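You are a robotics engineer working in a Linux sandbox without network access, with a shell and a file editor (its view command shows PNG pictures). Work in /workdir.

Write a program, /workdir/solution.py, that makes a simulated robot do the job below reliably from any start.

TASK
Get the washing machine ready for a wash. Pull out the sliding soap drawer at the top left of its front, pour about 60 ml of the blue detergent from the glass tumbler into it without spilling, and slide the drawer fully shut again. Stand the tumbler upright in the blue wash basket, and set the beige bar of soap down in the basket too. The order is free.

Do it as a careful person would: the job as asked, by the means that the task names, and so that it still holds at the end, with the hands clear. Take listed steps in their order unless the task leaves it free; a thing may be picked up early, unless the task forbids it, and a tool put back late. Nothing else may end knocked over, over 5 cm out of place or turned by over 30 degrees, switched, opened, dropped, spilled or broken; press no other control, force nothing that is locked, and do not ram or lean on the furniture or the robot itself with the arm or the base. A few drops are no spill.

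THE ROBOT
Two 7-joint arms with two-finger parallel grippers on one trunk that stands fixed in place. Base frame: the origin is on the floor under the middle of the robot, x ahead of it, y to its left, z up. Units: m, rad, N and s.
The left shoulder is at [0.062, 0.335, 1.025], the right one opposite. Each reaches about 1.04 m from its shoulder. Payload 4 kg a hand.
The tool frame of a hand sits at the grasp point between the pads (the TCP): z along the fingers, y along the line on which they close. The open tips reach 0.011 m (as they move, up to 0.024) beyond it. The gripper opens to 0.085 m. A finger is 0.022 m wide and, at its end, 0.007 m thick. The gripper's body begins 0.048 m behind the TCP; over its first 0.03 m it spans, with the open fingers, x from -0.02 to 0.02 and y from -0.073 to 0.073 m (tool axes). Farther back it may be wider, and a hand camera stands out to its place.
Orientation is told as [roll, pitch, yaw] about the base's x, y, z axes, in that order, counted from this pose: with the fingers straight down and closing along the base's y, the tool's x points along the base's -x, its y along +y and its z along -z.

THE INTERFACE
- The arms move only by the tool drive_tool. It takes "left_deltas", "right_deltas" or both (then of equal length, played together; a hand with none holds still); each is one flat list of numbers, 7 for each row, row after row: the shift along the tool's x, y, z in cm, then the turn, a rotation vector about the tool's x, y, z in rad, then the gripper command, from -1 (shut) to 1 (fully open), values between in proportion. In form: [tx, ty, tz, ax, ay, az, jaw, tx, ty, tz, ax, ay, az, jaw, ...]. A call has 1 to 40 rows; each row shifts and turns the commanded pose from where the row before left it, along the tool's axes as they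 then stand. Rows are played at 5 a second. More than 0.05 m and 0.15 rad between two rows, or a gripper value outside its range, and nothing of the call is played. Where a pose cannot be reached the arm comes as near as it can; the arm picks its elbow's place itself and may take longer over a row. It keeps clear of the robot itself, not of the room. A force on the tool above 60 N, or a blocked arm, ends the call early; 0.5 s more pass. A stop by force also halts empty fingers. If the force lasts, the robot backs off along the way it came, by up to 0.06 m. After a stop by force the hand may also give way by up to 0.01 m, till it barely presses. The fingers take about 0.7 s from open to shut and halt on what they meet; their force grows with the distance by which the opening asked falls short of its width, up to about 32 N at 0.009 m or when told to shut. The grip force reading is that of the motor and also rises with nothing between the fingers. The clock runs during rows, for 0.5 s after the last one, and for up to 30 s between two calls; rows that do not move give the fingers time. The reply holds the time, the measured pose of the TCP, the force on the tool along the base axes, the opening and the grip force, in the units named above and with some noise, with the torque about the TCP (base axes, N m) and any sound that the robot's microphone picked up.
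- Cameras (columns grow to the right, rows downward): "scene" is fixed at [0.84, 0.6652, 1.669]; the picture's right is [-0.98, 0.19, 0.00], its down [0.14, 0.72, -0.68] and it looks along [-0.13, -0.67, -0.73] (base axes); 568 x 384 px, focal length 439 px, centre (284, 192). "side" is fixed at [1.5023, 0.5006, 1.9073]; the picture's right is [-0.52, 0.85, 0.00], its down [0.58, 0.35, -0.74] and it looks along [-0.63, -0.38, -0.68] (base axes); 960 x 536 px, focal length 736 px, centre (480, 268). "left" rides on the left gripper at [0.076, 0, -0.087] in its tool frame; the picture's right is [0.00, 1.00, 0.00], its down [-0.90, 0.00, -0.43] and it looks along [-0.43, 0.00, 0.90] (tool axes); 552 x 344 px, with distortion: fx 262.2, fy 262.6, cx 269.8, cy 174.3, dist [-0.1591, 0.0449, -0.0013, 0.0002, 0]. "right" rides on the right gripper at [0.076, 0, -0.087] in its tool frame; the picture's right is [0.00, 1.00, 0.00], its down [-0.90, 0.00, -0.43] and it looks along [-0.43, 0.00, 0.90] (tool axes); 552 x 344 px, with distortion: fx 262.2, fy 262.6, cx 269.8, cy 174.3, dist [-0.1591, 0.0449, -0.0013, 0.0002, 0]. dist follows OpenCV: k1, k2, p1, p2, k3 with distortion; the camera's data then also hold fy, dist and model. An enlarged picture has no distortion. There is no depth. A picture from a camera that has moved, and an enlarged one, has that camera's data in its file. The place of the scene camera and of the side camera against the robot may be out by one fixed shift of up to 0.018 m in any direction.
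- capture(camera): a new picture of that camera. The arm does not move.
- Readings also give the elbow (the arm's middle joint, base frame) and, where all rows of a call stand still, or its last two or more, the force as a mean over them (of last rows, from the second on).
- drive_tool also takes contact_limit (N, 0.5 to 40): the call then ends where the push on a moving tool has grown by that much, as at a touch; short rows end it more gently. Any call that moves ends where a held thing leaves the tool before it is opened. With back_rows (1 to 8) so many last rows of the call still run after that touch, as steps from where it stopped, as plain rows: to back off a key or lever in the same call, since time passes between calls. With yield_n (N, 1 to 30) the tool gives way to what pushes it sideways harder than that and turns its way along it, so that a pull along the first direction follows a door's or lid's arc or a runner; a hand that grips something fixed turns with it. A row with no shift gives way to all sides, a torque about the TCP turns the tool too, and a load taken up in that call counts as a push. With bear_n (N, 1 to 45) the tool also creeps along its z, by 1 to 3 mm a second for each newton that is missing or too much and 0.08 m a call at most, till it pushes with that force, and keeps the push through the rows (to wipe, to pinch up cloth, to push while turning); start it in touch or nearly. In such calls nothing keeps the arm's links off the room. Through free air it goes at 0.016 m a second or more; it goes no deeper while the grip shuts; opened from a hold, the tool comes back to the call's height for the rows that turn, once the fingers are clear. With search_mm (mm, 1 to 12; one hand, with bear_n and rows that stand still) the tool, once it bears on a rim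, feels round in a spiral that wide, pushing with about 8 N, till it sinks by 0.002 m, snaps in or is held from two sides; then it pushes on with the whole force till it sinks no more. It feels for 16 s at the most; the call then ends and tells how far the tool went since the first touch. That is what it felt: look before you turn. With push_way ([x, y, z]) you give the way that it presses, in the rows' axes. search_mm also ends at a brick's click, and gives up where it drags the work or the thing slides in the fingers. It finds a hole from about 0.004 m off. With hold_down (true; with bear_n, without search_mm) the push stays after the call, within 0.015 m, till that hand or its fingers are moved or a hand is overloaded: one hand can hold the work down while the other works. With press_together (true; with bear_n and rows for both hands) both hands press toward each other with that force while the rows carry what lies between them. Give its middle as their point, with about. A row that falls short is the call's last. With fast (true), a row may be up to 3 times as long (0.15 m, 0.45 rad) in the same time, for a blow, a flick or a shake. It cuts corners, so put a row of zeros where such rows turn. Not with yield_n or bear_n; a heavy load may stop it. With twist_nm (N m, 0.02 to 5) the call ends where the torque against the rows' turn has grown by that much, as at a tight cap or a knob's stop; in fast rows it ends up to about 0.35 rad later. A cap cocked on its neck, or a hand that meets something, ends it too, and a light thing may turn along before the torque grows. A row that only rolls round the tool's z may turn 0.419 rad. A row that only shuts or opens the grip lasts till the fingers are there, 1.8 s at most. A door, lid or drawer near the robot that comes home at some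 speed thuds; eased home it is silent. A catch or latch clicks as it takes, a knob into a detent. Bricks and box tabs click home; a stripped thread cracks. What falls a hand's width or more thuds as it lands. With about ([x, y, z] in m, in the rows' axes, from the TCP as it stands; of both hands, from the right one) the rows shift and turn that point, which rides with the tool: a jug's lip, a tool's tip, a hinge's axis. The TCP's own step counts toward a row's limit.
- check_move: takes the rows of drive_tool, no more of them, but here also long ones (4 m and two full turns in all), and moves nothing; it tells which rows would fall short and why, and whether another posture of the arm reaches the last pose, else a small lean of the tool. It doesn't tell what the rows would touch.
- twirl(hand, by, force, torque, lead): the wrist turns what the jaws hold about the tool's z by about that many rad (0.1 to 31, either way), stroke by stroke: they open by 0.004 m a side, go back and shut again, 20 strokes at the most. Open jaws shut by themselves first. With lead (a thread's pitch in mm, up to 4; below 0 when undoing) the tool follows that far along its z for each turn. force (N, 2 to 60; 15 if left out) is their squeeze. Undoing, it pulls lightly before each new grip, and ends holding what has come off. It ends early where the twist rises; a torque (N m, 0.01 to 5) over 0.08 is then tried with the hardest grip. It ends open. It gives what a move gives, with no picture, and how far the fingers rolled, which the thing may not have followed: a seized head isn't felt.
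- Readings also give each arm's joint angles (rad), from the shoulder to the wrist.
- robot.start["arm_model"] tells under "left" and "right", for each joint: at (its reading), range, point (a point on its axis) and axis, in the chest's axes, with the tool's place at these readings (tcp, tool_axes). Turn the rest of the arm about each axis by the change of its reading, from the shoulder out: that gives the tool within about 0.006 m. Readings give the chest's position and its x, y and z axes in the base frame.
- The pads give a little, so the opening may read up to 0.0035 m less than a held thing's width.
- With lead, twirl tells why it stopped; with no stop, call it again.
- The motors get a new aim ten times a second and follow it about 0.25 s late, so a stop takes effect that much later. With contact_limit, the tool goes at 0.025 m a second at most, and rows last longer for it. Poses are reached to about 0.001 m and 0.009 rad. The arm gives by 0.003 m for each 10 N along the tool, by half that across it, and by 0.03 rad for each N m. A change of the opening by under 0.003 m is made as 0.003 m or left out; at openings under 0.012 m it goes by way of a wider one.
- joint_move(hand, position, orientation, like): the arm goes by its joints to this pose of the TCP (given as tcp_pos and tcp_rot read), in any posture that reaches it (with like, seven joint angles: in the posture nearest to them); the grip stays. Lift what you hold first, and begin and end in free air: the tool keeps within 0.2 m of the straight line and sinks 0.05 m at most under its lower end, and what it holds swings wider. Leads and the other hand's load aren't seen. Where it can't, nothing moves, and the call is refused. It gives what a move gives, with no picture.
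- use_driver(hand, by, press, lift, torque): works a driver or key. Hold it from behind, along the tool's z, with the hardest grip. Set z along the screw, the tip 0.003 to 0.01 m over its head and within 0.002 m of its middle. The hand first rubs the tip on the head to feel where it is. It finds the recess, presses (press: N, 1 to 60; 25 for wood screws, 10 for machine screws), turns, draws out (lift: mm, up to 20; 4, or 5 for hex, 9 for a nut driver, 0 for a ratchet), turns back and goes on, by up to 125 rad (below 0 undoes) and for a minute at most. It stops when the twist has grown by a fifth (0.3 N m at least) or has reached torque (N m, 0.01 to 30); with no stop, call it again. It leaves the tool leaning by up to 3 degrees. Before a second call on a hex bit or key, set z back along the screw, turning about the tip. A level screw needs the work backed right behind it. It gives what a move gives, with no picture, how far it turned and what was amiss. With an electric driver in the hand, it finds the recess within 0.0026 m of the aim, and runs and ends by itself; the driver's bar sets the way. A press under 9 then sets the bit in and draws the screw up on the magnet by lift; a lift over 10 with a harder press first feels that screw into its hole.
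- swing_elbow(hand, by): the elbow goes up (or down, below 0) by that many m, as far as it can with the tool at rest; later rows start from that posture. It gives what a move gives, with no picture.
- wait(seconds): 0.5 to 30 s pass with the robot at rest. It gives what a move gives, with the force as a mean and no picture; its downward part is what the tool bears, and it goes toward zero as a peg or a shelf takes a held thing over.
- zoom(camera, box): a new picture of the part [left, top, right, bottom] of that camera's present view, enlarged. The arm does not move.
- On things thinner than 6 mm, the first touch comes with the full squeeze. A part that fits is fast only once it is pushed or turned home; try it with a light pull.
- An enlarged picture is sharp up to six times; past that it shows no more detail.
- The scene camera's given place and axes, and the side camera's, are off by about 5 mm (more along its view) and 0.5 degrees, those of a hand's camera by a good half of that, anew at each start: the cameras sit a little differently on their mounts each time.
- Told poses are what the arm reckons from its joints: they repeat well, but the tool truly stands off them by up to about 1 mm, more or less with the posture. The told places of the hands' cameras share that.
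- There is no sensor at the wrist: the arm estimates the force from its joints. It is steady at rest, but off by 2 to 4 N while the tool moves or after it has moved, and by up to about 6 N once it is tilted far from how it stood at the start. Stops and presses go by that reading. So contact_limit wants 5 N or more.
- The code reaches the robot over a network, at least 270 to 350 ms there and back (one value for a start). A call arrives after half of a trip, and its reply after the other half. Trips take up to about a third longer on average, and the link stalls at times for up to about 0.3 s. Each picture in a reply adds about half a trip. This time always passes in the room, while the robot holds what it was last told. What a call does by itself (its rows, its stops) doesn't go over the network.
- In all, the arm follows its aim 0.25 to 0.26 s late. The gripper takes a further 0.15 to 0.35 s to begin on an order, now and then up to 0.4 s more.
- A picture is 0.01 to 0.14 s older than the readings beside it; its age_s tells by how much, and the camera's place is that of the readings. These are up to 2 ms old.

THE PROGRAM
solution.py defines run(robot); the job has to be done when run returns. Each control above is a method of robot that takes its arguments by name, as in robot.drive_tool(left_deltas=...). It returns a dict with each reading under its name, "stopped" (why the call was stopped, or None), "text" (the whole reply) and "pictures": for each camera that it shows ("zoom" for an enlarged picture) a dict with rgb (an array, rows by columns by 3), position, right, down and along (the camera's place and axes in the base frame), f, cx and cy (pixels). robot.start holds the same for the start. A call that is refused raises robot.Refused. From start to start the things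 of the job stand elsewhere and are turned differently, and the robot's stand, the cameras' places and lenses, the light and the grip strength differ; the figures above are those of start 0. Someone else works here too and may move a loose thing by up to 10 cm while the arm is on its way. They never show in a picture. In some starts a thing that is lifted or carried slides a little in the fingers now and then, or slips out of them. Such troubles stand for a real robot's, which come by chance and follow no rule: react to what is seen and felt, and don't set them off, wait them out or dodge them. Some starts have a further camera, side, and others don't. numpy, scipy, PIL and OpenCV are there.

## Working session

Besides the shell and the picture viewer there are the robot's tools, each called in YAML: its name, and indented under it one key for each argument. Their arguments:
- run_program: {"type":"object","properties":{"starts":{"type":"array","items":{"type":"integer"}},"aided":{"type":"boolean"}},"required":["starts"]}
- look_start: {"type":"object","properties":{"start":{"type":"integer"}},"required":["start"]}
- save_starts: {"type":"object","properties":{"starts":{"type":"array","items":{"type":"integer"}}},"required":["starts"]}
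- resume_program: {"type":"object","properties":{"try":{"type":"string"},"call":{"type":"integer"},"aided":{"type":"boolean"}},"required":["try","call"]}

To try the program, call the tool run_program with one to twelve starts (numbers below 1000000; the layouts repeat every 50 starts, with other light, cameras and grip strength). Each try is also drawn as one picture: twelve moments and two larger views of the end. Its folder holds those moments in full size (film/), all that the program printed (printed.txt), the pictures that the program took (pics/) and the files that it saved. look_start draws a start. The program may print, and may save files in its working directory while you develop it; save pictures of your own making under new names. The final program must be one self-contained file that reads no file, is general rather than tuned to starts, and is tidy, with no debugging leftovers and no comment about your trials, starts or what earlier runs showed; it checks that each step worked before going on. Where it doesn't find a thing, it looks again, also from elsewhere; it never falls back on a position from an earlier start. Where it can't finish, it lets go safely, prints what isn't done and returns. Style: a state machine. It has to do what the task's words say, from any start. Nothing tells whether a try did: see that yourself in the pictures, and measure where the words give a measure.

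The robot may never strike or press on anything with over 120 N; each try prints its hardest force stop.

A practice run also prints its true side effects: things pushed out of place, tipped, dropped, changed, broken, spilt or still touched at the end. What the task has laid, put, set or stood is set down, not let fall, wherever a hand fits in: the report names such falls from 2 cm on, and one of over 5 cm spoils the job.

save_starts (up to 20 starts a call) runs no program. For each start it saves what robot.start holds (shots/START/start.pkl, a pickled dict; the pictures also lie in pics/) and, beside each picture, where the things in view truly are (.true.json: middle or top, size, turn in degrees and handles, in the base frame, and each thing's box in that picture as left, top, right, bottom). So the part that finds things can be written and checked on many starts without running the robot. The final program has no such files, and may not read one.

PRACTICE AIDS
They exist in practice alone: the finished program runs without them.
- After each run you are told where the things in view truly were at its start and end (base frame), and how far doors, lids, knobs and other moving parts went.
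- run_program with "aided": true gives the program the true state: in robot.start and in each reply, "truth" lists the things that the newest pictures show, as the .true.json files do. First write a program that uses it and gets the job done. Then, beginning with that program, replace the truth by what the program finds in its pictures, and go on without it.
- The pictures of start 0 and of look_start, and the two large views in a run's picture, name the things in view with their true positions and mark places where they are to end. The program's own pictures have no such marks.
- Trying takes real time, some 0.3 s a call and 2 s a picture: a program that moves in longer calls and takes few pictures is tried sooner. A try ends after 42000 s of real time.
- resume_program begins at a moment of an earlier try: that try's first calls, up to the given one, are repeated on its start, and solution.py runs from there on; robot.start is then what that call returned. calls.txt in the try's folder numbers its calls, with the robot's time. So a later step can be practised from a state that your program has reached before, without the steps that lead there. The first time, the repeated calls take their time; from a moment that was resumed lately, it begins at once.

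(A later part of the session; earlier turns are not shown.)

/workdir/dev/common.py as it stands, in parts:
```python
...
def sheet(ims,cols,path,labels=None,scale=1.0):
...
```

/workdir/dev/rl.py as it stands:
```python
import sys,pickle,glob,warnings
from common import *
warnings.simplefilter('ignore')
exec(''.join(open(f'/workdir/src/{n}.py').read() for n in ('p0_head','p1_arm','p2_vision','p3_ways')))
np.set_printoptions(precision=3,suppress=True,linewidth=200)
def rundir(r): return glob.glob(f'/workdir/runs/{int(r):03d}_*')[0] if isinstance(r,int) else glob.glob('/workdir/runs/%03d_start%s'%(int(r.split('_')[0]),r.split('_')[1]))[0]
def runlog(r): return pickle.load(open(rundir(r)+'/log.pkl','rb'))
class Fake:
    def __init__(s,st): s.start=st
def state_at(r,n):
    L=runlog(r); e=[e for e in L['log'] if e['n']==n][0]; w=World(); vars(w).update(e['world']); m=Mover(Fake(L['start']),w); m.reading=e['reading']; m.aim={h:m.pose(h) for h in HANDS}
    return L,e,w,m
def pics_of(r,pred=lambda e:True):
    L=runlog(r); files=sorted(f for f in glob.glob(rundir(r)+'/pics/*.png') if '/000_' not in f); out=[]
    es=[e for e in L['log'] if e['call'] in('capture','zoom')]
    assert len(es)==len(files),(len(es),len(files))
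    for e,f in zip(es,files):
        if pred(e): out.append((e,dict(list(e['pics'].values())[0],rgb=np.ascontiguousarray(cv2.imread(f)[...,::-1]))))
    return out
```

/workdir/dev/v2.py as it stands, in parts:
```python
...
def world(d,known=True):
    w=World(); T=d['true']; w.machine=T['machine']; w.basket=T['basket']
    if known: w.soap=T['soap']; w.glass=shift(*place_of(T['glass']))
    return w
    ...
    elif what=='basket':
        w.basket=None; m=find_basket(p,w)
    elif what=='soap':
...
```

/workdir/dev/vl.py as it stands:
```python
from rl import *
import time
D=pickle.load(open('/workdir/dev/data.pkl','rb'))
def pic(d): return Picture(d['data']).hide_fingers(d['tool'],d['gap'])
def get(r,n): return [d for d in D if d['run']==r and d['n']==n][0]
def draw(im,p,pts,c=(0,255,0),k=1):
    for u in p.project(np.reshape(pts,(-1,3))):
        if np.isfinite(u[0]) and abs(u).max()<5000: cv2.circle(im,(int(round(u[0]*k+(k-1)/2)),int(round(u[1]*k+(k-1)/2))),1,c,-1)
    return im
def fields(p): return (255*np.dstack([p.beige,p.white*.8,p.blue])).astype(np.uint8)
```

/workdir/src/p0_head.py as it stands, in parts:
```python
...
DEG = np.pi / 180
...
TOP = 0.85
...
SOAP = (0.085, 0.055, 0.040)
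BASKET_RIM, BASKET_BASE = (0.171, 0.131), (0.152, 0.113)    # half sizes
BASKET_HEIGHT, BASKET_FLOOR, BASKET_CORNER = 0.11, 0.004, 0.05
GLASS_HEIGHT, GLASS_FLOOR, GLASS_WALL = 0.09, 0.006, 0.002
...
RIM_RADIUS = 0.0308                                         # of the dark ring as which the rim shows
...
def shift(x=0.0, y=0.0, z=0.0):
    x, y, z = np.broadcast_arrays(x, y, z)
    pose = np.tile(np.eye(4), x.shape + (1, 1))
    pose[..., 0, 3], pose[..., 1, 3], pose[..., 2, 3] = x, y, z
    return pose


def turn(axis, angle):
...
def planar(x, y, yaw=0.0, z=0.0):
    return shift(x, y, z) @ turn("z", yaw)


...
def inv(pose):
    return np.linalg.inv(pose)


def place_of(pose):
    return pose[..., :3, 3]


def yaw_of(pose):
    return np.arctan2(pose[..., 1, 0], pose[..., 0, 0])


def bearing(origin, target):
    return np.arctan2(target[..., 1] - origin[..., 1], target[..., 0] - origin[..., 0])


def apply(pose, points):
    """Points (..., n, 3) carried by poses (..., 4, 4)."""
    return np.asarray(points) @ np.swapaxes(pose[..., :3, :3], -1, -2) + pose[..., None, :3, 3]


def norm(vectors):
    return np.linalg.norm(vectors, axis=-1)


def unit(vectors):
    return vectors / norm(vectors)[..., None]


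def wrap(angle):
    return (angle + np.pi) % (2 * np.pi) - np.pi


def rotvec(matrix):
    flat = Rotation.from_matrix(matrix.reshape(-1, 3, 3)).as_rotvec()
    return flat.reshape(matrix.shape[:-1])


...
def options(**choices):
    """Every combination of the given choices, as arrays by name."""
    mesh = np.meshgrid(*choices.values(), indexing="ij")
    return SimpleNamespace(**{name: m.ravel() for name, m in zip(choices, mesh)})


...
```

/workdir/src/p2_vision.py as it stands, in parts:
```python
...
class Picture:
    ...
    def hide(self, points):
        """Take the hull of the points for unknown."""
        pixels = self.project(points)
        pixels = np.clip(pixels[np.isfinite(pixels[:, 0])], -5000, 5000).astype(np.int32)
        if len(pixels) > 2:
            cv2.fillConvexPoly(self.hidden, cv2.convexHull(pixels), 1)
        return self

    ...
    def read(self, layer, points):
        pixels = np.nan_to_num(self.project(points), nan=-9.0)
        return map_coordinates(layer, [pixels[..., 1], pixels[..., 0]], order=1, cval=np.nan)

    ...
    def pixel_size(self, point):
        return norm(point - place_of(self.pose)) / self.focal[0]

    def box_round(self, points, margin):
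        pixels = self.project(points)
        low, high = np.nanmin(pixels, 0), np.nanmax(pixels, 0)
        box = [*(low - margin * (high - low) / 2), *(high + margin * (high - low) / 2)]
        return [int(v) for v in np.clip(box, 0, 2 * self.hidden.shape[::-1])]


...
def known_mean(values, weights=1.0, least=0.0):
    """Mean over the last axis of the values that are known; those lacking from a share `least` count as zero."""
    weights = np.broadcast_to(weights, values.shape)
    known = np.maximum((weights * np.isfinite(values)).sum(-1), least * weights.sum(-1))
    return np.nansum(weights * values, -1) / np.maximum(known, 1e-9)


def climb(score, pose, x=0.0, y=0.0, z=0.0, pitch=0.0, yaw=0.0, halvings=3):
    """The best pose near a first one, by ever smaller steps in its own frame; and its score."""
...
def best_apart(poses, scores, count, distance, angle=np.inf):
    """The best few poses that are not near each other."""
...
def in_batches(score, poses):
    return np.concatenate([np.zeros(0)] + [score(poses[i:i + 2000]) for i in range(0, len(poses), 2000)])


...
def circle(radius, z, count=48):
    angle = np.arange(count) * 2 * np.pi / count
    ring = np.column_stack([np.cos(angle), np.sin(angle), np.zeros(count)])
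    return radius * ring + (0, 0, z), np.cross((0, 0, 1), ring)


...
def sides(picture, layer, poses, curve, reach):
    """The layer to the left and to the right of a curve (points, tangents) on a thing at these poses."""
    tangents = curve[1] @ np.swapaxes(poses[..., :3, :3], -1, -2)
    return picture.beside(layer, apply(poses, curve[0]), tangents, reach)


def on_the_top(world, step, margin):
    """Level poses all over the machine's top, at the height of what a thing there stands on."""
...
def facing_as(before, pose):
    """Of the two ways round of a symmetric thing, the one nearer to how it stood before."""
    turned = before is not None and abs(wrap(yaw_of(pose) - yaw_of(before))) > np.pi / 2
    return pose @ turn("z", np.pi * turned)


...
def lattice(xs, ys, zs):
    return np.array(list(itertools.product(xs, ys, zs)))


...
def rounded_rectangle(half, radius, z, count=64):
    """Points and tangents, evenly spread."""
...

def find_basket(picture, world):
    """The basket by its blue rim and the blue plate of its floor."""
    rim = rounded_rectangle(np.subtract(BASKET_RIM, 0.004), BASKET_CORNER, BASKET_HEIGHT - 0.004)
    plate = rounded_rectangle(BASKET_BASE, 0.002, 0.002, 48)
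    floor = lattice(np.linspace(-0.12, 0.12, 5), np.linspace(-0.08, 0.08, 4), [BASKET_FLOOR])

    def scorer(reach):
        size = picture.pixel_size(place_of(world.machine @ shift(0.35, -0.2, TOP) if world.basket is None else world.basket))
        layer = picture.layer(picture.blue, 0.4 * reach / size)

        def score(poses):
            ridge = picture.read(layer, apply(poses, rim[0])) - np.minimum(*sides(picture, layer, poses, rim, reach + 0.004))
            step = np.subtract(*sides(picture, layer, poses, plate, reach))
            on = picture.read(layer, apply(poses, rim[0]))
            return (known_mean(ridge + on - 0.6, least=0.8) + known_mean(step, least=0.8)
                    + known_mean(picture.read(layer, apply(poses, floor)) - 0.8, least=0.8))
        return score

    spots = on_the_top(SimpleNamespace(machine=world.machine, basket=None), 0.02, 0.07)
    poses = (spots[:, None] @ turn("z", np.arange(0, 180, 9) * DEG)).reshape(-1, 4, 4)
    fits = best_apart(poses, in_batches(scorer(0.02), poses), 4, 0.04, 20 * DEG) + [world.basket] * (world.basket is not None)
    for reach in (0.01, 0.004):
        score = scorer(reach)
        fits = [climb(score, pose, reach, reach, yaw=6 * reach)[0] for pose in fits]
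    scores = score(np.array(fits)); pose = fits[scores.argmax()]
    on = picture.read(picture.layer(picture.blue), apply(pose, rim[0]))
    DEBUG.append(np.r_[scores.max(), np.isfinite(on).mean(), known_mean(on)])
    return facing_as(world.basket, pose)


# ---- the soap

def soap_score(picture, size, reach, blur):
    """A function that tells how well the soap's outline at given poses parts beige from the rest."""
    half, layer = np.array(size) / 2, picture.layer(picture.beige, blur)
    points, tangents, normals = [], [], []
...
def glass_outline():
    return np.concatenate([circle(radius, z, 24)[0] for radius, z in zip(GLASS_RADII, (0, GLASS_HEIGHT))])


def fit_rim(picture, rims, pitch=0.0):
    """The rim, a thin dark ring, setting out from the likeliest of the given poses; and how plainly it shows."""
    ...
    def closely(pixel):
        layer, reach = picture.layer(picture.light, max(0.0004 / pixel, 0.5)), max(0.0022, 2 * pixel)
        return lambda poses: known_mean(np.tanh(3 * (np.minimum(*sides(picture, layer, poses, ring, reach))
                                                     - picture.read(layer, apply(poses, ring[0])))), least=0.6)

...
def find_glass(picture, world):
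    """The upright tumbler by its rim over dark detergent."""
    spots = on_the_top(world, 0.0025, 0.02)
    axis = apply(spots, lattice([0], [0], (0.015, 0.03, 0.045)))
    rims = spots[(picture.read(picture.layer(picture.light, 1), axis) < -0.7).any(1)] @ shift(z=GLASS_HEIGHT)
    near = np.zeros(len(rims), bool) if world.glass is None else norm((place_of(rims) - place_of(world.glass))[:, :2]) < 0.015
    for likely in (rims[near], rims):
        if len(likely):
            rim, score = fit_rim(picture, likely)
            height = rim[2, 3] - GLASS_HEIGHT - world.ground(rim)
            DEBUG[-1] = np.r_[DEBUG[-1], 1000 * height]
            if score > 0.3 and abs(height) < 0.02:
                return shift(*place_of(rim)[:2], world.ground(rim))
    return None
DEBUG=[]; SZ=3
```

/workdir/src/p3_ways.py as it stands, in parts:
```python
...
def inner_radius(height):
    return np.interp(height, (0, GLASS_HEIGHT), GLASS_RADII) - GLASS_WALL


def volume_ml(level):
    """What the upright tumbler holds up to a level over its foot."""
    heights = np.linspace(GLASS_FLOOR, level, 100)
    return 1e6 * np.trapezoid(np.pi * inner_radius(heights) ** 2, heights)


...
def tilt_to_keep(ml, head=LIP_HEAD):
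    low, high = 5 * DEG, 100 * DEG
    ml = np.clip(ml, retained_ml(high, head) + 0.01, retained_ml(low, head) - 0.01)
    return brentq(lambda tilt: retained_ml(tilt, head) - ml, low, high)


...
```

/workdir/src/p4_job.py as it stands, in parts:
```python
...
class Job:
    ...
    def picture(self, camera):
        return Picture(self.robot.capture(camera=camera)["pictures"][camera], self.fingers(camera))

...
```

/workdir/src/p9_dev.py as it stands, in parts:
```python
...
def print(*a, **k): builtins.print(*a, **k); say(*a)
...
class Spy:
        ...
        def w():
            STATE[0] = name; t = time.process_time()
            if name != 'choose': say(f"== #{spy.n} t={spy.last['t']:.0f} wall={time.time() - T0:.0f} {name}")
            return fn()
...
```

```bash
cd /workdir/dev; python - <<'EOF'
f='/workdir/src/p2_vision.py'; s=open(f).read()
a=s.index("def find_basket"); b=s.index("# ---- the soap")
s=s[:a]+'''def find_basket(picture, world):
    """The basket by the outlines of its blue rim and of the blue plate that is its floor."""
    rim = rounded_rectangle(np.subtract(BASKET_RIM, BASKET_TUBE), BASKET_CORNER, BASKET_HEIGHT - BASKET_TUBE)
    plate = rounded_rectangle(BASKET_BASE, 0.002, BASKET_FLOOR / 2)
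    body = np.concatenate([rim[0][::2], lattice(np.linspace(-0.12, 0.12, 6), np.linspace(-0.08, 0.08, 4), [BASKET_FLOOR])])
    outward = unit(np.cross(rim[1], (0, 0, 1))) - (0, 0, 0.17)
    pixel = picture.pixel_size(place_of(world.machine @ shift(0.35, -0.2, TOP + 0.05)))

    def evidence(poses, layer, reach):
        """For points of the model, how much the picture speaks for them: 1 at the most."""
        from_inside = ((place_of(inv(poses) @ picture.pose)[:, None] - rim[0]) * outward).sum(-1) < 0
        on, off = (sides(picture, layer, poses, rim, max(BASKET_TUBE + s * reach, 0))[1] for s in (-1, 1))
        return np.concatenate([np.where(from_inside, on - off, np.nan),
                               np.subtract(*sides(picture, layer, poses, plate, reach)),
                               picture.read(layer, apply(poses, body)) - 0.8], 1)

    def scorer(reach):
        layer = picture.layer(picture.blue, 0.35 * reach / pixel)
        return lambda poses: np.nansum(evidence(poses, layer, reach), 1)

    spots = on_the_top(SimpleNamespace(machine=world.machine, basket=None), 0.02, 0.07)
    poses = (spots[:, None] @ turn("z", np.arange(0, 180, 9) * DEG)).reshape(-1, 4, 4)
    fits = best_apart(poses, in_batches(scorer(0.018), poses), 6, 0.04, 20 * DEG)
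    fits += [] if world.basket is None else [world.basket]
    for reach in (0.008, 0.003):
        score = scorer(reach)
        fits = [climb(score, pose, reach, reach, yaw=6 * reach, halvings=2)[0] for pose in fits]
    scores = score(np.array(fits)); pose = fits[scores.argmax()]
    sym = np.array([(norm(place_of(f) - place_of(pose)) > .025) or abs(wrap(2 * (yaw_of(f) - yaw_of(pose)))) > .4 for f in fits])
    on = picture.read(picture.layer(picture.blue), apply(pose, rim[0]))
    DEBUG.append(np.r_[scores.max(), max([0, *scores[sym]]), 100 * np.isfinite(on).mean(), 100 * known_mean(on)].round())
    return facing_as(world.basket, pose)


'''+s[b:]
open(f,'w').write(s)
f='/workdir/src/p0_head.py'; s=open(f).read()
s=s.replace("BASKET_HEIGHT, BASKET_FLOOR, BASKET_CORNER = 0.11, 0.004, 0.05","BASKET_HEIGHT, BASKET_FLOOR, BASKET_CORNER, BASKET_TUBE = 0.112, 0.004, 0.05, 0.005")
open(f,'w').write(s)
s=open('/workdir/dev/v2.py').read()
s=s.replace("w.basket=None; m=find_basket(p,w)","""
        vis=np.isfinite(p.read(p.layer(p.light),apply(T['basket'],rounded_rectangle(BASKET_RIM,.05,.11)[0]))).mean()
        if vis<.3 or d['state']=='take_glass_to_pour' and d['run']!='12_1' or d['state']=='pour': continue
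        if d['held']: p.hide(apply(d['tool']@inv(d['held']['grip']),glass_outline() if d['held']['name']=='glass' else lattice((-.043,.043),(-.028,.028),(0,.04))))
        w.basket=None if os.environ.get('U') else T['basket']@planar(.005,-.005,.03); m=find_basket(p,w)""")
open('/workdir/dev/v2.py','w').write(s)
EOF
export OMP_NUM_THREADS=1; U=1 python v2.py basket > p1.txt 2>&1 & python v2.py basket > p2.txt 2>&1; wait; cut -d' ' -f1,2,4- p1.txt | tr -d . | tr -s ' ' | paste - - - - | cut -c1-200; diff p1.txt p2.txt | grep '>' | cut -d' ' -f2,3,5- | tr -d . | tr -s ' ' | paste - - - -
```

```text
11_2 28 [34 30 52 70] [7 1] -2	11_2 33 [35 29 45 70] [8 1] -2	11_2 84 [43 11 81 95] [7 3] 1	11_2 89 [ 70 0 100 94] [7 1] 1
11_2 108 [37 24 39 91] [ 6 -4] 1	11_2 117 [39 27 42 90] [ 4 -5] 1	11_2 119 [20 18 38 79] [ 3 -2] 0	11_2 125 [30 27 31 89] [ 3 -1] 0
12_1 101 [ 38 22 100 71] [13 45] 0	12_1 105 [22 22 50 74] [37 40] -17	12_1 107 [23 19 53 90] [17 5] 0	12_1 112 [25 20 67 78] [-26 17] 6
12_1 129 [30 27 69 73] [22 10] -1	12_1 134 [28 27 81 56] [-51 48] 90	12_1 143 [ 25 21 100 58] [-75 28] -71	12_1 152 [ 26 21 100 57] [-74 26] -71
12_1 187 [50 26 59 87] [ 0 -1] 0	12_1 196 [ 70 35 100 87] [2 0] 0	12_1 198 [31 28 44 90] [4 1] 0	12_1 204 [44 31 52 87] [3 0] 0
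12_7 137 [28 24 56 78] [-8 -2] -2	12_7 142 [ 50 34 100 78] [-2 -2] 1	12_7 164 [34 23 42 96] [ 2 -2] 0	12_7 173 [43 30 56 87] [ 2 -2] 1
12_7 175 [24 22 30 97] [9 1] 1	12_7 181 [ 38 35 39 100] [9 1] 1	12_31 5 [26 20 31 99] [3 1] 1	12_31 20 [50 32 50 95] [2 1] 1
12_31 25 [49 32 45 96] [2 2] 1	12_31 72 [41 16 61 95] [ 0 -2] 0	12_31 77 [ 70 15 100 91] [0 0] 1	12_31 87 [53 13 41 99] [ 1 -1] 0
12_31 96 [76 0 83 98] [ 1 -1] 0	12_31 98 [23 20 34 97] [ 2 -3] 1	12_31 104 [31 29 38 99] [ 8 -3] 0	12_48 131 [42 29 58 82] [-5 -3] 0
12_48 136 [ 57 21 100 71] [-6 -3] 0	12_48 153 [54 6 59 95] [6 2] 0	12_48 162 [65 37 75 93] [3 1] -1	12_48 164 [46 35 62 89] [ 4 -1] 0
13_31 5 [25 20 30 99] [3 1] 1			
11_2 33 [36 29 45 70] [8 1] -2	11_2 117 [39 27 42 89] [ 4 -5] 1	11_2 119 [20 18 38 85] [ 3 -2] 0	11_2 125 [30 27 31 87] [ 3 -1] 0
12_1 196 [ 70 35 100 87] [ 2 -1] 0	12_1 204 [44 31 52 87] [4 0] 1	12_7 164 [34 23 42 96] [ 1 -2] 0	12_7 173 [44 30 56 87] [ 2 -1] 0
12_7 175 [24 22 30 98] [9 1] 1	12_31 72 [42 16 61 95] [ 0 -1] 0	12_31 77 [ 70 15 100 91] [1 0] 1	12_31 98 [23 20 34 97] [ 2 -4] 1
13_31 5 [26 20 31 97] [2 1] 0			
```

```bash
cd /workdir/dev; python - <<'EOF'
f='/workdir/src/p2_vision.py'; s=open(f).read()
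a=s.index("    for reach in (0.008, 0.003):\n        score = scorer(reach)\n        fits = [climb(score, pose, reach, reach, yaw=6"); b=s.index("# ---- the soap")
s=s[:a]+'''    for reach in (0.008, 0.003):
        score = scorer(reach)
        fits = [climb(lambda p: score(p) - ((p[:, 2, 3] - TOP) / 0.007) ** 2, pose, reach, reach, reach / 2, yaw=6 * reach, halvings=2)[0] for pose in fits]
    scores = score(np.array(fits))
    if world.basket is not None:
        scores *= 1 - 0.3 * np.sin(yaw_of(np.array(fits)) - yaw_of(world.basket)) ** 2
    pose = fits[scores.argmax()]
    on = picture.read(picture.layer(picture.blue), apply(pose, rim[0]))
    DEBUG.append(np.r_[scores.max(), 100 * np.isfinite(on).mean(), 100 * known_mean(on), 1000 * (pose[2, 3] - TOP)].round())
    least_score, least_seen = (35, 0.55) if world.basket is None else (15, 0.2)
    if scores.max() < least_score or np.isfinite(on).mean() < least_seen or known_mean(on) < 0.6:
        return None
    return facing_as(world.basket, planar(*place_of(pose)[:2], yaw_of(pose), TOP))


'''+s[b:]
s=s.replace("layer, reach = picture.layer(picture.light, max(0.0004 / pixel, 0.5)), max(0.0022, 2 * pixel)","layer, reach = picture.layer(picture.light * max(3, pixel / 0.00033), max(0.0004 / pixel, 0.5)), max(0.0022, 2 * pixel)").replace("np.tanh(3 * (np.minimum(","np.tanh((np.minimum(").replace("score > 0.3 and","score > 0.28 and")
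open(f,'w').write(s)
EOF
export OMP_NUM_THREADS=1; python v2.py basket 12_1 12_7 11_2 | cut -d' ' -f1,2,4- | tr -d . | tr -s ' ' | paste - - - - | cut -c1-200
cat > v7.py <<'EOF'
from vl import *
ims=[];lab=[]
for d in D:
    if d['call']=='zoom':
        p=pic(d); b=p.box_round(apply(d['true']['glass'],glass_outline()),.15); im=d['data']['rgb'][b[1]:b[3],b[0]:b[2]]
        im=cv2.resize(im,None,fx=480/len(im),fy=480/len(im),interpolation=cv2.INTER_CUBIC); ims.append((255*(im/255.)**.6).astype(np.uint8)); lab.append(f"{d['run']}:{d['n']}")
sheet(ims,5,'a.png',lab)
EOF
python v7.py
```

```text
11_2 28 [55 52 92 5] [ 1 -3] 1	11_2 33 [55 48 96 5] [ 0 -3] 1	11_2 84 [43 81 94 -1] [6 2] 0	11_2 89 [ 71 100 93 -0] [8 0] 1
11_2 108 [39 36 97 2] [ 4 -3] 1	11_2 117 [41 41 92 2] [ 2 -4] 1	11_2 119 [24 36 92 4] [1 0] -1	11_2 125 [ 35 33 100 7] [-1 -2] 1
12_1 101 [ 67 100 88 9] [ 0 -5] 0	12_1 105 [36 52 94 9] [-2 -7] 1	12_1 107 [31 45 95 8] [-3 -8] 0	12_1 112 [38 61 88 9] [ 0 -6] 1
12_1 129 [43 59 91 9] [ 2 -4] 0	12_1 134 [ 58 100 86 9] [ 2 -5] 0	12_1 143 [ 32 100 69 5] [-8 4] -1	12_1 152 [ 36 100 74 5] [-4 0] 0
12_1 187 [55 58 93 3] [ 3 -5] 0	12_1 196 [ 76 100 96 3] [ 1 -4] 0	12_1 198 [35 44 99 3] [ 3 -1] 0	12_1 204 [51 52 98 3] [ 3 -2] 0
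12_7 137 [39 50 94 5] [-2 5] 0	12_7 142 [ 75 100 95 4] [0 5] 1	12_7 164 [44 39 97 7] [1 6] 1	12_7 173 [ 56 56 100 6] [2 3] 1
12_7 175 [ 25 30 100 3] [7 2] 1	12_7 181 [ 39 39 100 1] [9 1] 1		
```

View /workdir/dev/a.png

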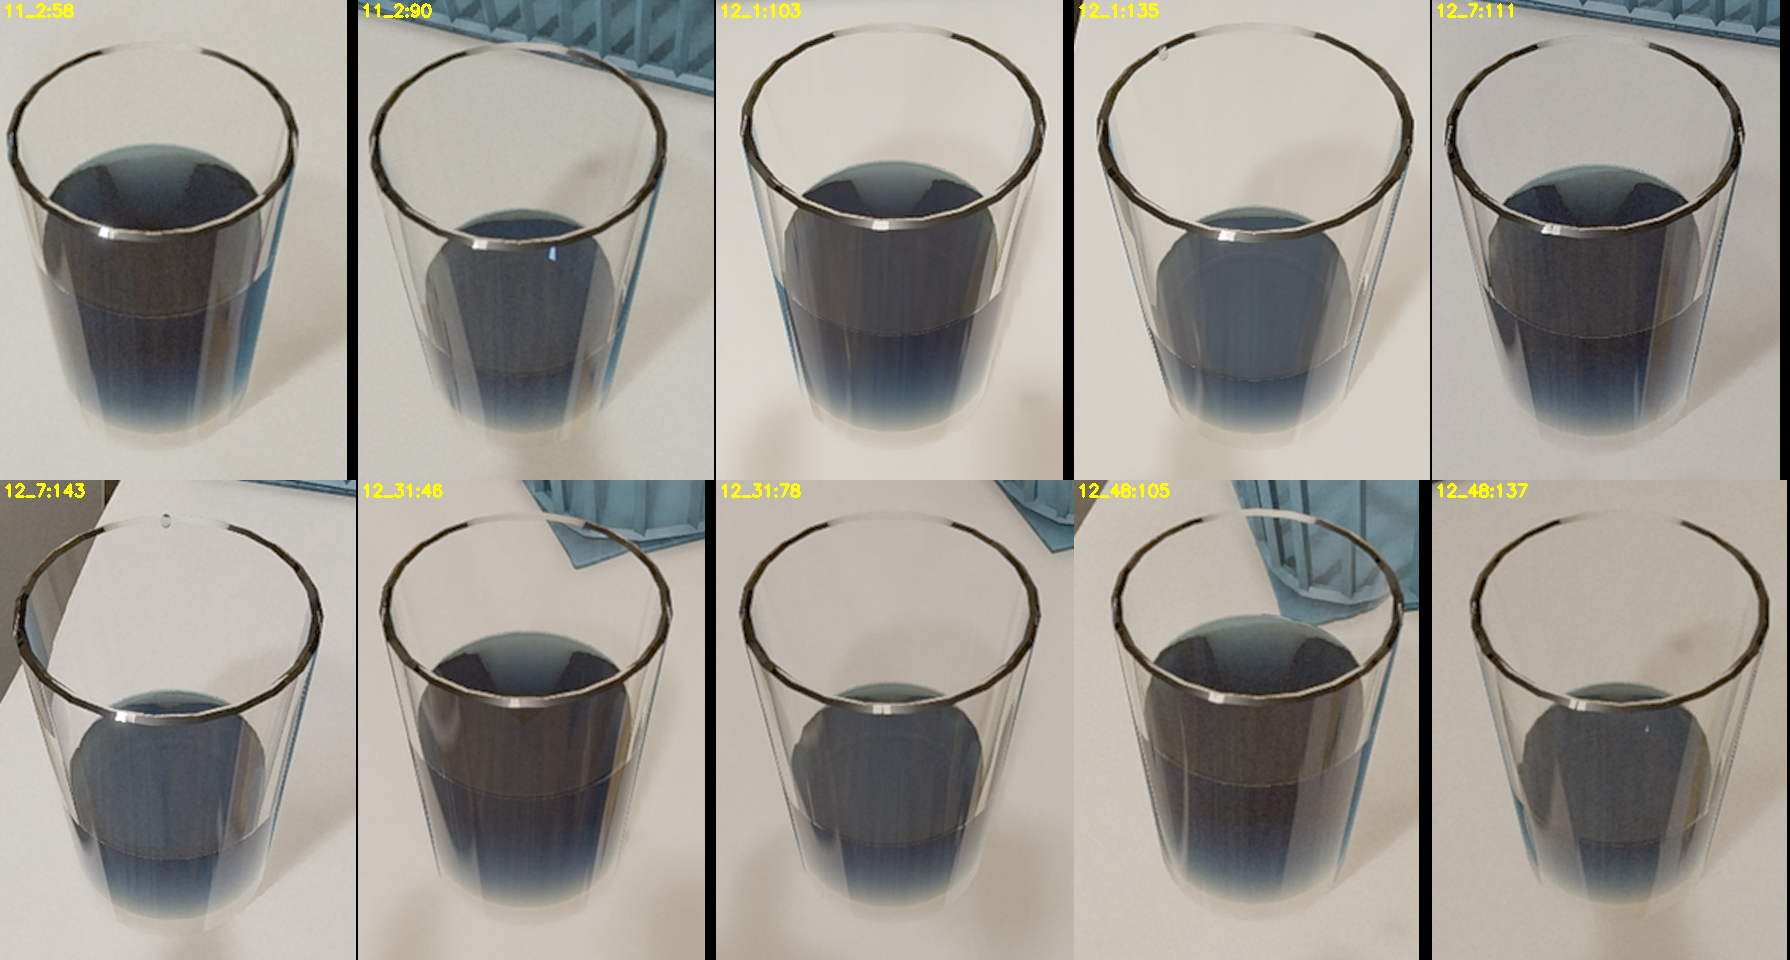

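```bash
cd /workdir/dev; sed -i 's/BASKET_TUBE = 0.112,/BASKET_TUBE = 0.114,/' ../src/p0_head.py; python - <<'EOF'
f='/workdir/src/p2_vision.py'; s=open(f).read()
s=s.replace("DEBUG=[]",'''

def find_level(picture, glass):
    """The height of the detergent over the tumbler's foot, by the far edge of its surface under the rim."""
    o = options(x=np.arange(-4, 5) * 0.0015, y=np.arange(-4, 5) * 0.0015)
    rim, score = fit_rim(picture, glass @ shift(o.x, o.y, GLASS_HEIGHT))
    if score < 0.3:
        return None
    rim = planar(*place_of(rim)[:2], bearing(place_of(picture.pose), place_of(rim)), place_of(rim)[2])
    for point in apply(rim, circle(RIM_RADIUS, 0.0, 96)[0]):
        picture.hide(point + lattice(*[(-0.0014, 0.0014)] * 3))
    points, tangents = circle(1.0, 0.0, 120)
    far = points[:, 0] > 0.25
    levels = np.arange(GLASS_FLOOR, GLASS_HEIGHT - 0.006, 0.0002)
    edges = inner_radius(levels)[:, None, None] * points[far] + place_of(shift(z=levels - GLASS_HEIGHT))[:, None]
    inside, outside = sides(picture, picture.layer(picture.light, 1.0), rim, (edges, tangents[far]), 0.0008)
    scores = known_mean(np.tanh((outside - inside) / 0.6), least=0.6)
    top = (scores > 0.7 * scores.max()) & (np.abs(levels - levels[scores.argmax()]) < 0.003)
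    DEBUG.append((rim, score, levels, scores))
    return np.average(levels[top], weights=scores[top]) if scores.max() > 0.25 else None


def find_held_glass(picture, glass):
    """The tumbler between the fingers, near the pose that it is thought to have."""
    o = options(x=np.arange(-8, 9) * 0.0025, z=np.arange(-10, 5) * 0.0025, pitch=np.arange(-24, 25, 4) * DEG)
    pivot = shift(z=0.06)
    rims = glass @ pivot @ shift(o.x, 0, o.z) @ turn("y", o.pitch) @ inv(pivot) @ shift(z=GLASS_HEIGHT)
    rim, score = fit_rim(picture, rims, 2 * DEG)
    return rim @ shift(z=-GLASS_HEIGHT) if score > 0.3 else None


def find_held_soap(picture, soap, size):
    """The soap between the fingers, near the pose that it is thought to have."""
    middle = shift(z=size[2] / 2)
    pixel = picture.pixel_size(place_of(soap @ middle))
    o = options(x=np.arange(-4, 5) * 0.007, z=np.arange(-5, 3) * 0.006, pitch=np.arange(-48, 49, 12) * DEG)
    poses = soap @ middle @ shift(o.x, 0, o.z) @ turn("y", o.pitch)
    coarse, fine = soap_score(picture, size, 0.005, 0.002 / pixel), soap_score(picture, size, 0.002, 0.0007 / pixel)
    fits = [climb(lambda p: fine(p @ inv(middle)), pose, 0.002, 0.001, 0.002, pitch=3 * DEG, halvings=2)
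            for pose in best_apart(poses, coarse(poses @ inv(middle)), 3, 0.012, 20 * DEG) + [soap @ middle]]
    pose, score = max(fits, key=lambda fit: fit[1])
    DEBUG.append(np.array([f[1] for f in fits]))
    return pose @ inv(middle) if score > 0.5 else None
DEBUG=[]''')
open(f,'w').write(s)
EOF
cat > v7.py <<'EOF'
from vl import *
prev=None
for d in D:
    if d['call']=='zoom':
        p=pic(d); l=find_level(p,shift(*place_of(d['true']['glass']))); rim,sc,L,S=DEBUG[-1]
        print(d['run'],d['n'],'rim',round(sc,2),((place_of(rim)-place_of(d['true']['glass']))*1000).round(1),'level',round(l*1000,1),'ml',round(volume_ml(l),1),'score',S.max().round(2),'2nd',S[abs(L-l)>.003].max().round(2))
print('predicted left',volume_ml(.061)-60,tilt_to_keep(volume_ml(.061)-60)/DEG)
for d in D:
    if d['held'] and d['call']=='capture':
        g=d['tool']@inv(d['held']['grip']); p=pic(d); DEBUG.clear(); t=time.time()
        m=find_held_glass(p,g) if d['held']['name']=='glass' else find_held_soap(p,g,SOAP)
        e=None if m is None else inv(g@shift(z=.06*(d['held']['name']=='glass')))@m@shift(z=.06*(d['held']['name']=='glass'))
        print(d['run'],d['n'],d['held']['name'][0],DEBUG[-1].round(2),None if m is None else ((place_of(e)*1000).round().astype(int),round(rotvec(e[:3,:3])[1]/DEG,1)),end=' | ' if d['n']%3 else '\n')
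EOF
python v7.py | sed 's/array//g; s/np.float64//g' | tr -s ' '
```

```text
11_2 58 rim 0.68 [ 2.3 4.3 87.2] level 59.4 ml 116.7 score 0.8 2nd 0.25
11_2 90 rim 0.63 [ 4.4 1.5 85. ] level 35.4 ml 60.0 score 0.65 2nd 0.42
12_1 103 rim 0.69 [-6.2 1.3 97.2] level 50.5 ml 95.0 score 0.69 2nd 0.42
12_1 135 rim 0.77 [-5.9 -0.4 97.4] level 32.4 ml 53.5 score 0.63 2nd 0.39
12_7 111 rim 0.67 [ 1.6 4.5 92.1] level 51.6 ml 97.5 score 0.75 2nd 0.37
12_7 143 rim 0.72 [ 1.1 4.4 92. ] level 34.4 ml 57.9 score 0.68 2nd 0.44
12_31 46 rim 0.59 [ 1.9 1.2 88.9] level 54.9 ml 105.7 score 0.8 2nd 0.41
12_31 78 rim 0.73 [ 2.8 0.6 88.7] level 33.9 ml 56.7 score 0.63 2nd 0.33
12_48 105 rim 0.56 [ 0.9 -2.5 89. ] level 58.8 ml 115.4 score 0.66 2nd 0.25
12_48 137 rim 0.75 [ 0.1 -2.9 89.2] level 33.7 ml 56.3 score 0.55 2nd 0.36
predicted left 60.8307446281797 66.45623134014849
11_2 28 s [0.73 0.71 0.7 0.75] (([ 1, 2, -6]), (-10.5)) | 11_2 67 g [0.72 0.26] (([ 3, 4, -5]), (-2.5)) | 11_2 69 g [0.65 0.31] (([ 3, 4, -5]), (-2.6))
11_2 71 g [0.7 0.32] (([ 3, 4, -4]), (-2.1)) | 11_2 73 g [0.68 0.37] (([ 1, 3, -2]), (0.9)) | 11_2 75 g [0.57 0.28] (([ 1, 3, -3]), (0.5))
11_2 77 g [0.71 0.35] (([-1, 3, -1]), (2.9)) | 11_2 82 g [0.59 0.37] (([ 3, 4, -4]), (5.9)) | 11_2 84 g [0.21 0.12] None
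11_2 117 g [1. 0.55] (([ 4, -2, 1]), (-11.5))
11_2 119 g [0.98 0.6 ] (([ 4, -2, 1]), (-11.1)) | 12_1 112 g [0.55 0. ] (([-7, -1, 7]), (10.6)) | 12_1 114 g [0.64 0.22] (([-3, 0, 7]), (4.0))
12_1 116 g [0.66 0. ] (([-4, -1, 6]), (2.1)) | 12_1 118 g [0.79 0. ] (([-4, 0, 6]), (1.1)) | 12_1 120 g [0.66 0.26] (([-4, -1, 6]), (1.1))
12_1 122 g [0.62 0.15] (([-7, -1, 7]), (4.1)) | 12_1 129 g [0.4 0. ] (([-6, -1, 8]), (9.4))
12_1 196 g [0.8 0.34] (([ 1, -1, -1]), (-5.5)) | 12_1 198 g [0.83 0.45] (([ 1, -1, -2]), (-6.3))
12_7 120 g [0.5 0. ] (([-5, 3, 3]), (11.9))
12_7 122 g [0.56 0.32] (([-1, 4, 1]), (-2.6)) | 12_7 124 g [0.8 0.43] (([-2, 2, 0]), (0.0)) | 12_7 126 g [0.75 0.43] (([-3, 2, 1]), (0.3))
12_7 128 g [0.65 0. ] (([-2, 2, 0]), (-1.9)) | 12_7 130 g [0.69 0.38] (([-5, 3, 2]), (3.1)) | 12_7 135 g [0.58 0.37] (([-3, 2, 2]), (6.0))
12_7 137 g [0.54 0.31] (([-5, 3, 3]), (8.7)) | 12_7 173 g [0.98 0. ] (([8, 3, 0]), (-21.1)) | 12_7 175 g [0.98 0.54] (([6, 2, 0]), (-14.5)) | 12_31 20 s [0.94 0.87 0.94 0.94] (([ 5, -2, -11]), (-19.5)) | 12_31 55 g [0.49 0. ] (([1, 2, 0]), (8.3)) | 12_31 57 g [0.7 0.35] (([ 4, 2, -2]), (-2.3))
12_31 59 g [0.65 0.26] (([ 5, 2, -3]), (-1.3)) | 12_31 61 g [0.64 0.37] (([ 3, 2, -2]), (0.0)) | 12_31 63 g [0.6 0.08] (([ 3, 1, -1]), (2.1))
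12_31 65 g [0.64 0.21] (([ 3, 2, -1]), (6.5)) | 12_31 70 g [0.74 0.38] (([ 5, 2, -2]), (-2.3)) | 12_31 72 g [0.59 0. ] (([ 2, 2, -1]), (-0.1))
12_31 96 g [1. 0.] (([13, 2, -2]), (-27.1))
12_31 98 g [0.83 0.54] (([14, 3, 2]), (-35.3)) | 12_48 114 g [0.53 0. ] (([ 4, -2, -3]), (-3.0))
12_48 116 g [0.65 0.31] (([ 5, -2, -3]), (-3.9)) | 12_48 118 g [0.62 0.31] (([ 4, -2, -2]), (-2.3)) | 12_48 120 g [0.61 0.22] (([ 1, -2, -1]), (1.7))
12_48 122 g [0.64 0. ] (([ 3, -2, -2]), (-0.8)) | 12_48 124 g [0.7 0. ] (([ 1, -2, -1]), (2.2)) | 12_48 129 g [0.68 0.38] (([ 4, -2, -1]), (4.0))
12_48 131 g [0.56 0. ] (([ 3, -1, -2]), (-1.4)) | 12_48 162 g [0.97 0.52] (([ 6, -1, -4]), (-5.7))
12_48 164 g [0.72 0. ] (([ 5, -1, 1]), (3.4)) | 
```

```bash
cd /workdir/dev; cat > v8.py <<'EOF'
from vl import *
out=[]
for d in D:
    if d['held'] and d['call']=='capture':
        g=d['tool']@inv(d['held']['grip']); n=d['held']['name']; T=d['T']['laundry soap' if n=='soap' else 'detergent tumbler']
        c=apply(inv(g),[T['centre']])[0]-(0,0,.02 if n=='soap' else .045)
        out.append(f"{d['run']}:{d['n']}{n[0]} {(c*1000).round().astype(int)} {T['tilt']}/{np.arccos(min(1,g[2,2]))/DEG:.0f}")
print(' | '.join(out))
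ims=[];lab=[]
for d in D:
    if d['held'] and d['held']['name']=='soap' or d['run'][:2]=='13' and d['gap']<.06: ims.append(d['data']['rgb']); lab.append(f"{d['run']}:{d['n']}")
print(lab); sheet(ims[:9],3,'a.png',lab)
EOF
python v8.py
```

```text
11_2:28s [0 0 1] 0/0 | 11_2:67g [ 0 -1  0] 0/0 | 11_2:69g [0 0 0] 0/0 | 11_2:71g [0 0 1] 34/34 | 11_2:73g [-1  0  0] 45/45 | 11_2:75g [0 0 0] 56/56 | 11_2:77g [0 0 0] 66/66 | 11_2:82g [1 0 0] 0/0 | 11_2:84g [0 1 0] 0/0 | 11_2:117g [0 0 1] 0/0 | 11_2:119g [-1  0  0] 0/0 | 12_1:112g [0 0 0] 0/0 | 12_1:114g [1 0 1] 1/0 | 12_1:116g [1 0 0] 36/35 | 12_1:118g [1 0 0] 46/45 | 12_1:120g [0 0 0] 57/56 | 12_1:122g [1 0 0] 68/66 | 12_1:129g [1 0 1] 1/0 | 12_1:196g [-1  1  0] 0/0 | 12_1:198g [0 1 1] 0/0 | 12_7:120g [0 0 0] 0/0 | 12_7:122g [0 0 0] 0/0 | 12_7:124g [0 0 0] 34/34 | 12_7:126g [0 0 0] 45/45 | 12_7:128g [0 0 0] 56/56 | 12_7:130g [0 0 0] 66/67 | 12_7:135g [0 0 0] 0/0 | 12_7:137g [0 0 0] 0/0 | 12_7:173g [ 1  0 -1] 2/0 | 12_7:175g [0 0 0] 1/0 | 12_31:20s [ 0  1 -1] 0/0 | 12_31:55g [ 0  0 -1] 0/0 | 12_31:57g [ 1 -1  0] 0/0 | 12_31:59g [ 0  0 -1] 35/35 | 12_31:61g [ 0 -1  0] 45/45 | 12_31:63g [0 0 0] 56/56 | 12_31:65g [ 0 -1  0] 66/67 | 12_31:70g [1 0 0] 0/0 | 12_31:72g [0 0 0] 0/0 | 12_31:96g [0 0 0] 0/0 | 12_31:98g [-3  1  2] 3/0 | 12_48:114g [0 0 0] 0/0 | 12_48:116g [0 0 0] 0/0 | 12_48:118g [ 0 -1  0] 34/34 | 12_48:120g [0 0 0] 45/45 | 12_48:122g [ 0  0 -1] 56/56 | 12_48:124g [-1  0  0] 66/66 | 12_48:129g [0 0 0] 0/0 | 12_48:131g [0 0 0] 0/0 | 12_48:162g [0 0 0] 0/0 | 12_48:164g [1 0 4] 4/0
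['11_2:28', '12_31:20', '13_1:20', '13_1:26', '13_1:40', '13_1:64', '13_7:22', '13_7:28', '13_7:45', '13_7:51', '13_7:69', '13_31:14', '13_31:29', '13_31:41', '13_31:53', '13_48:23']
```

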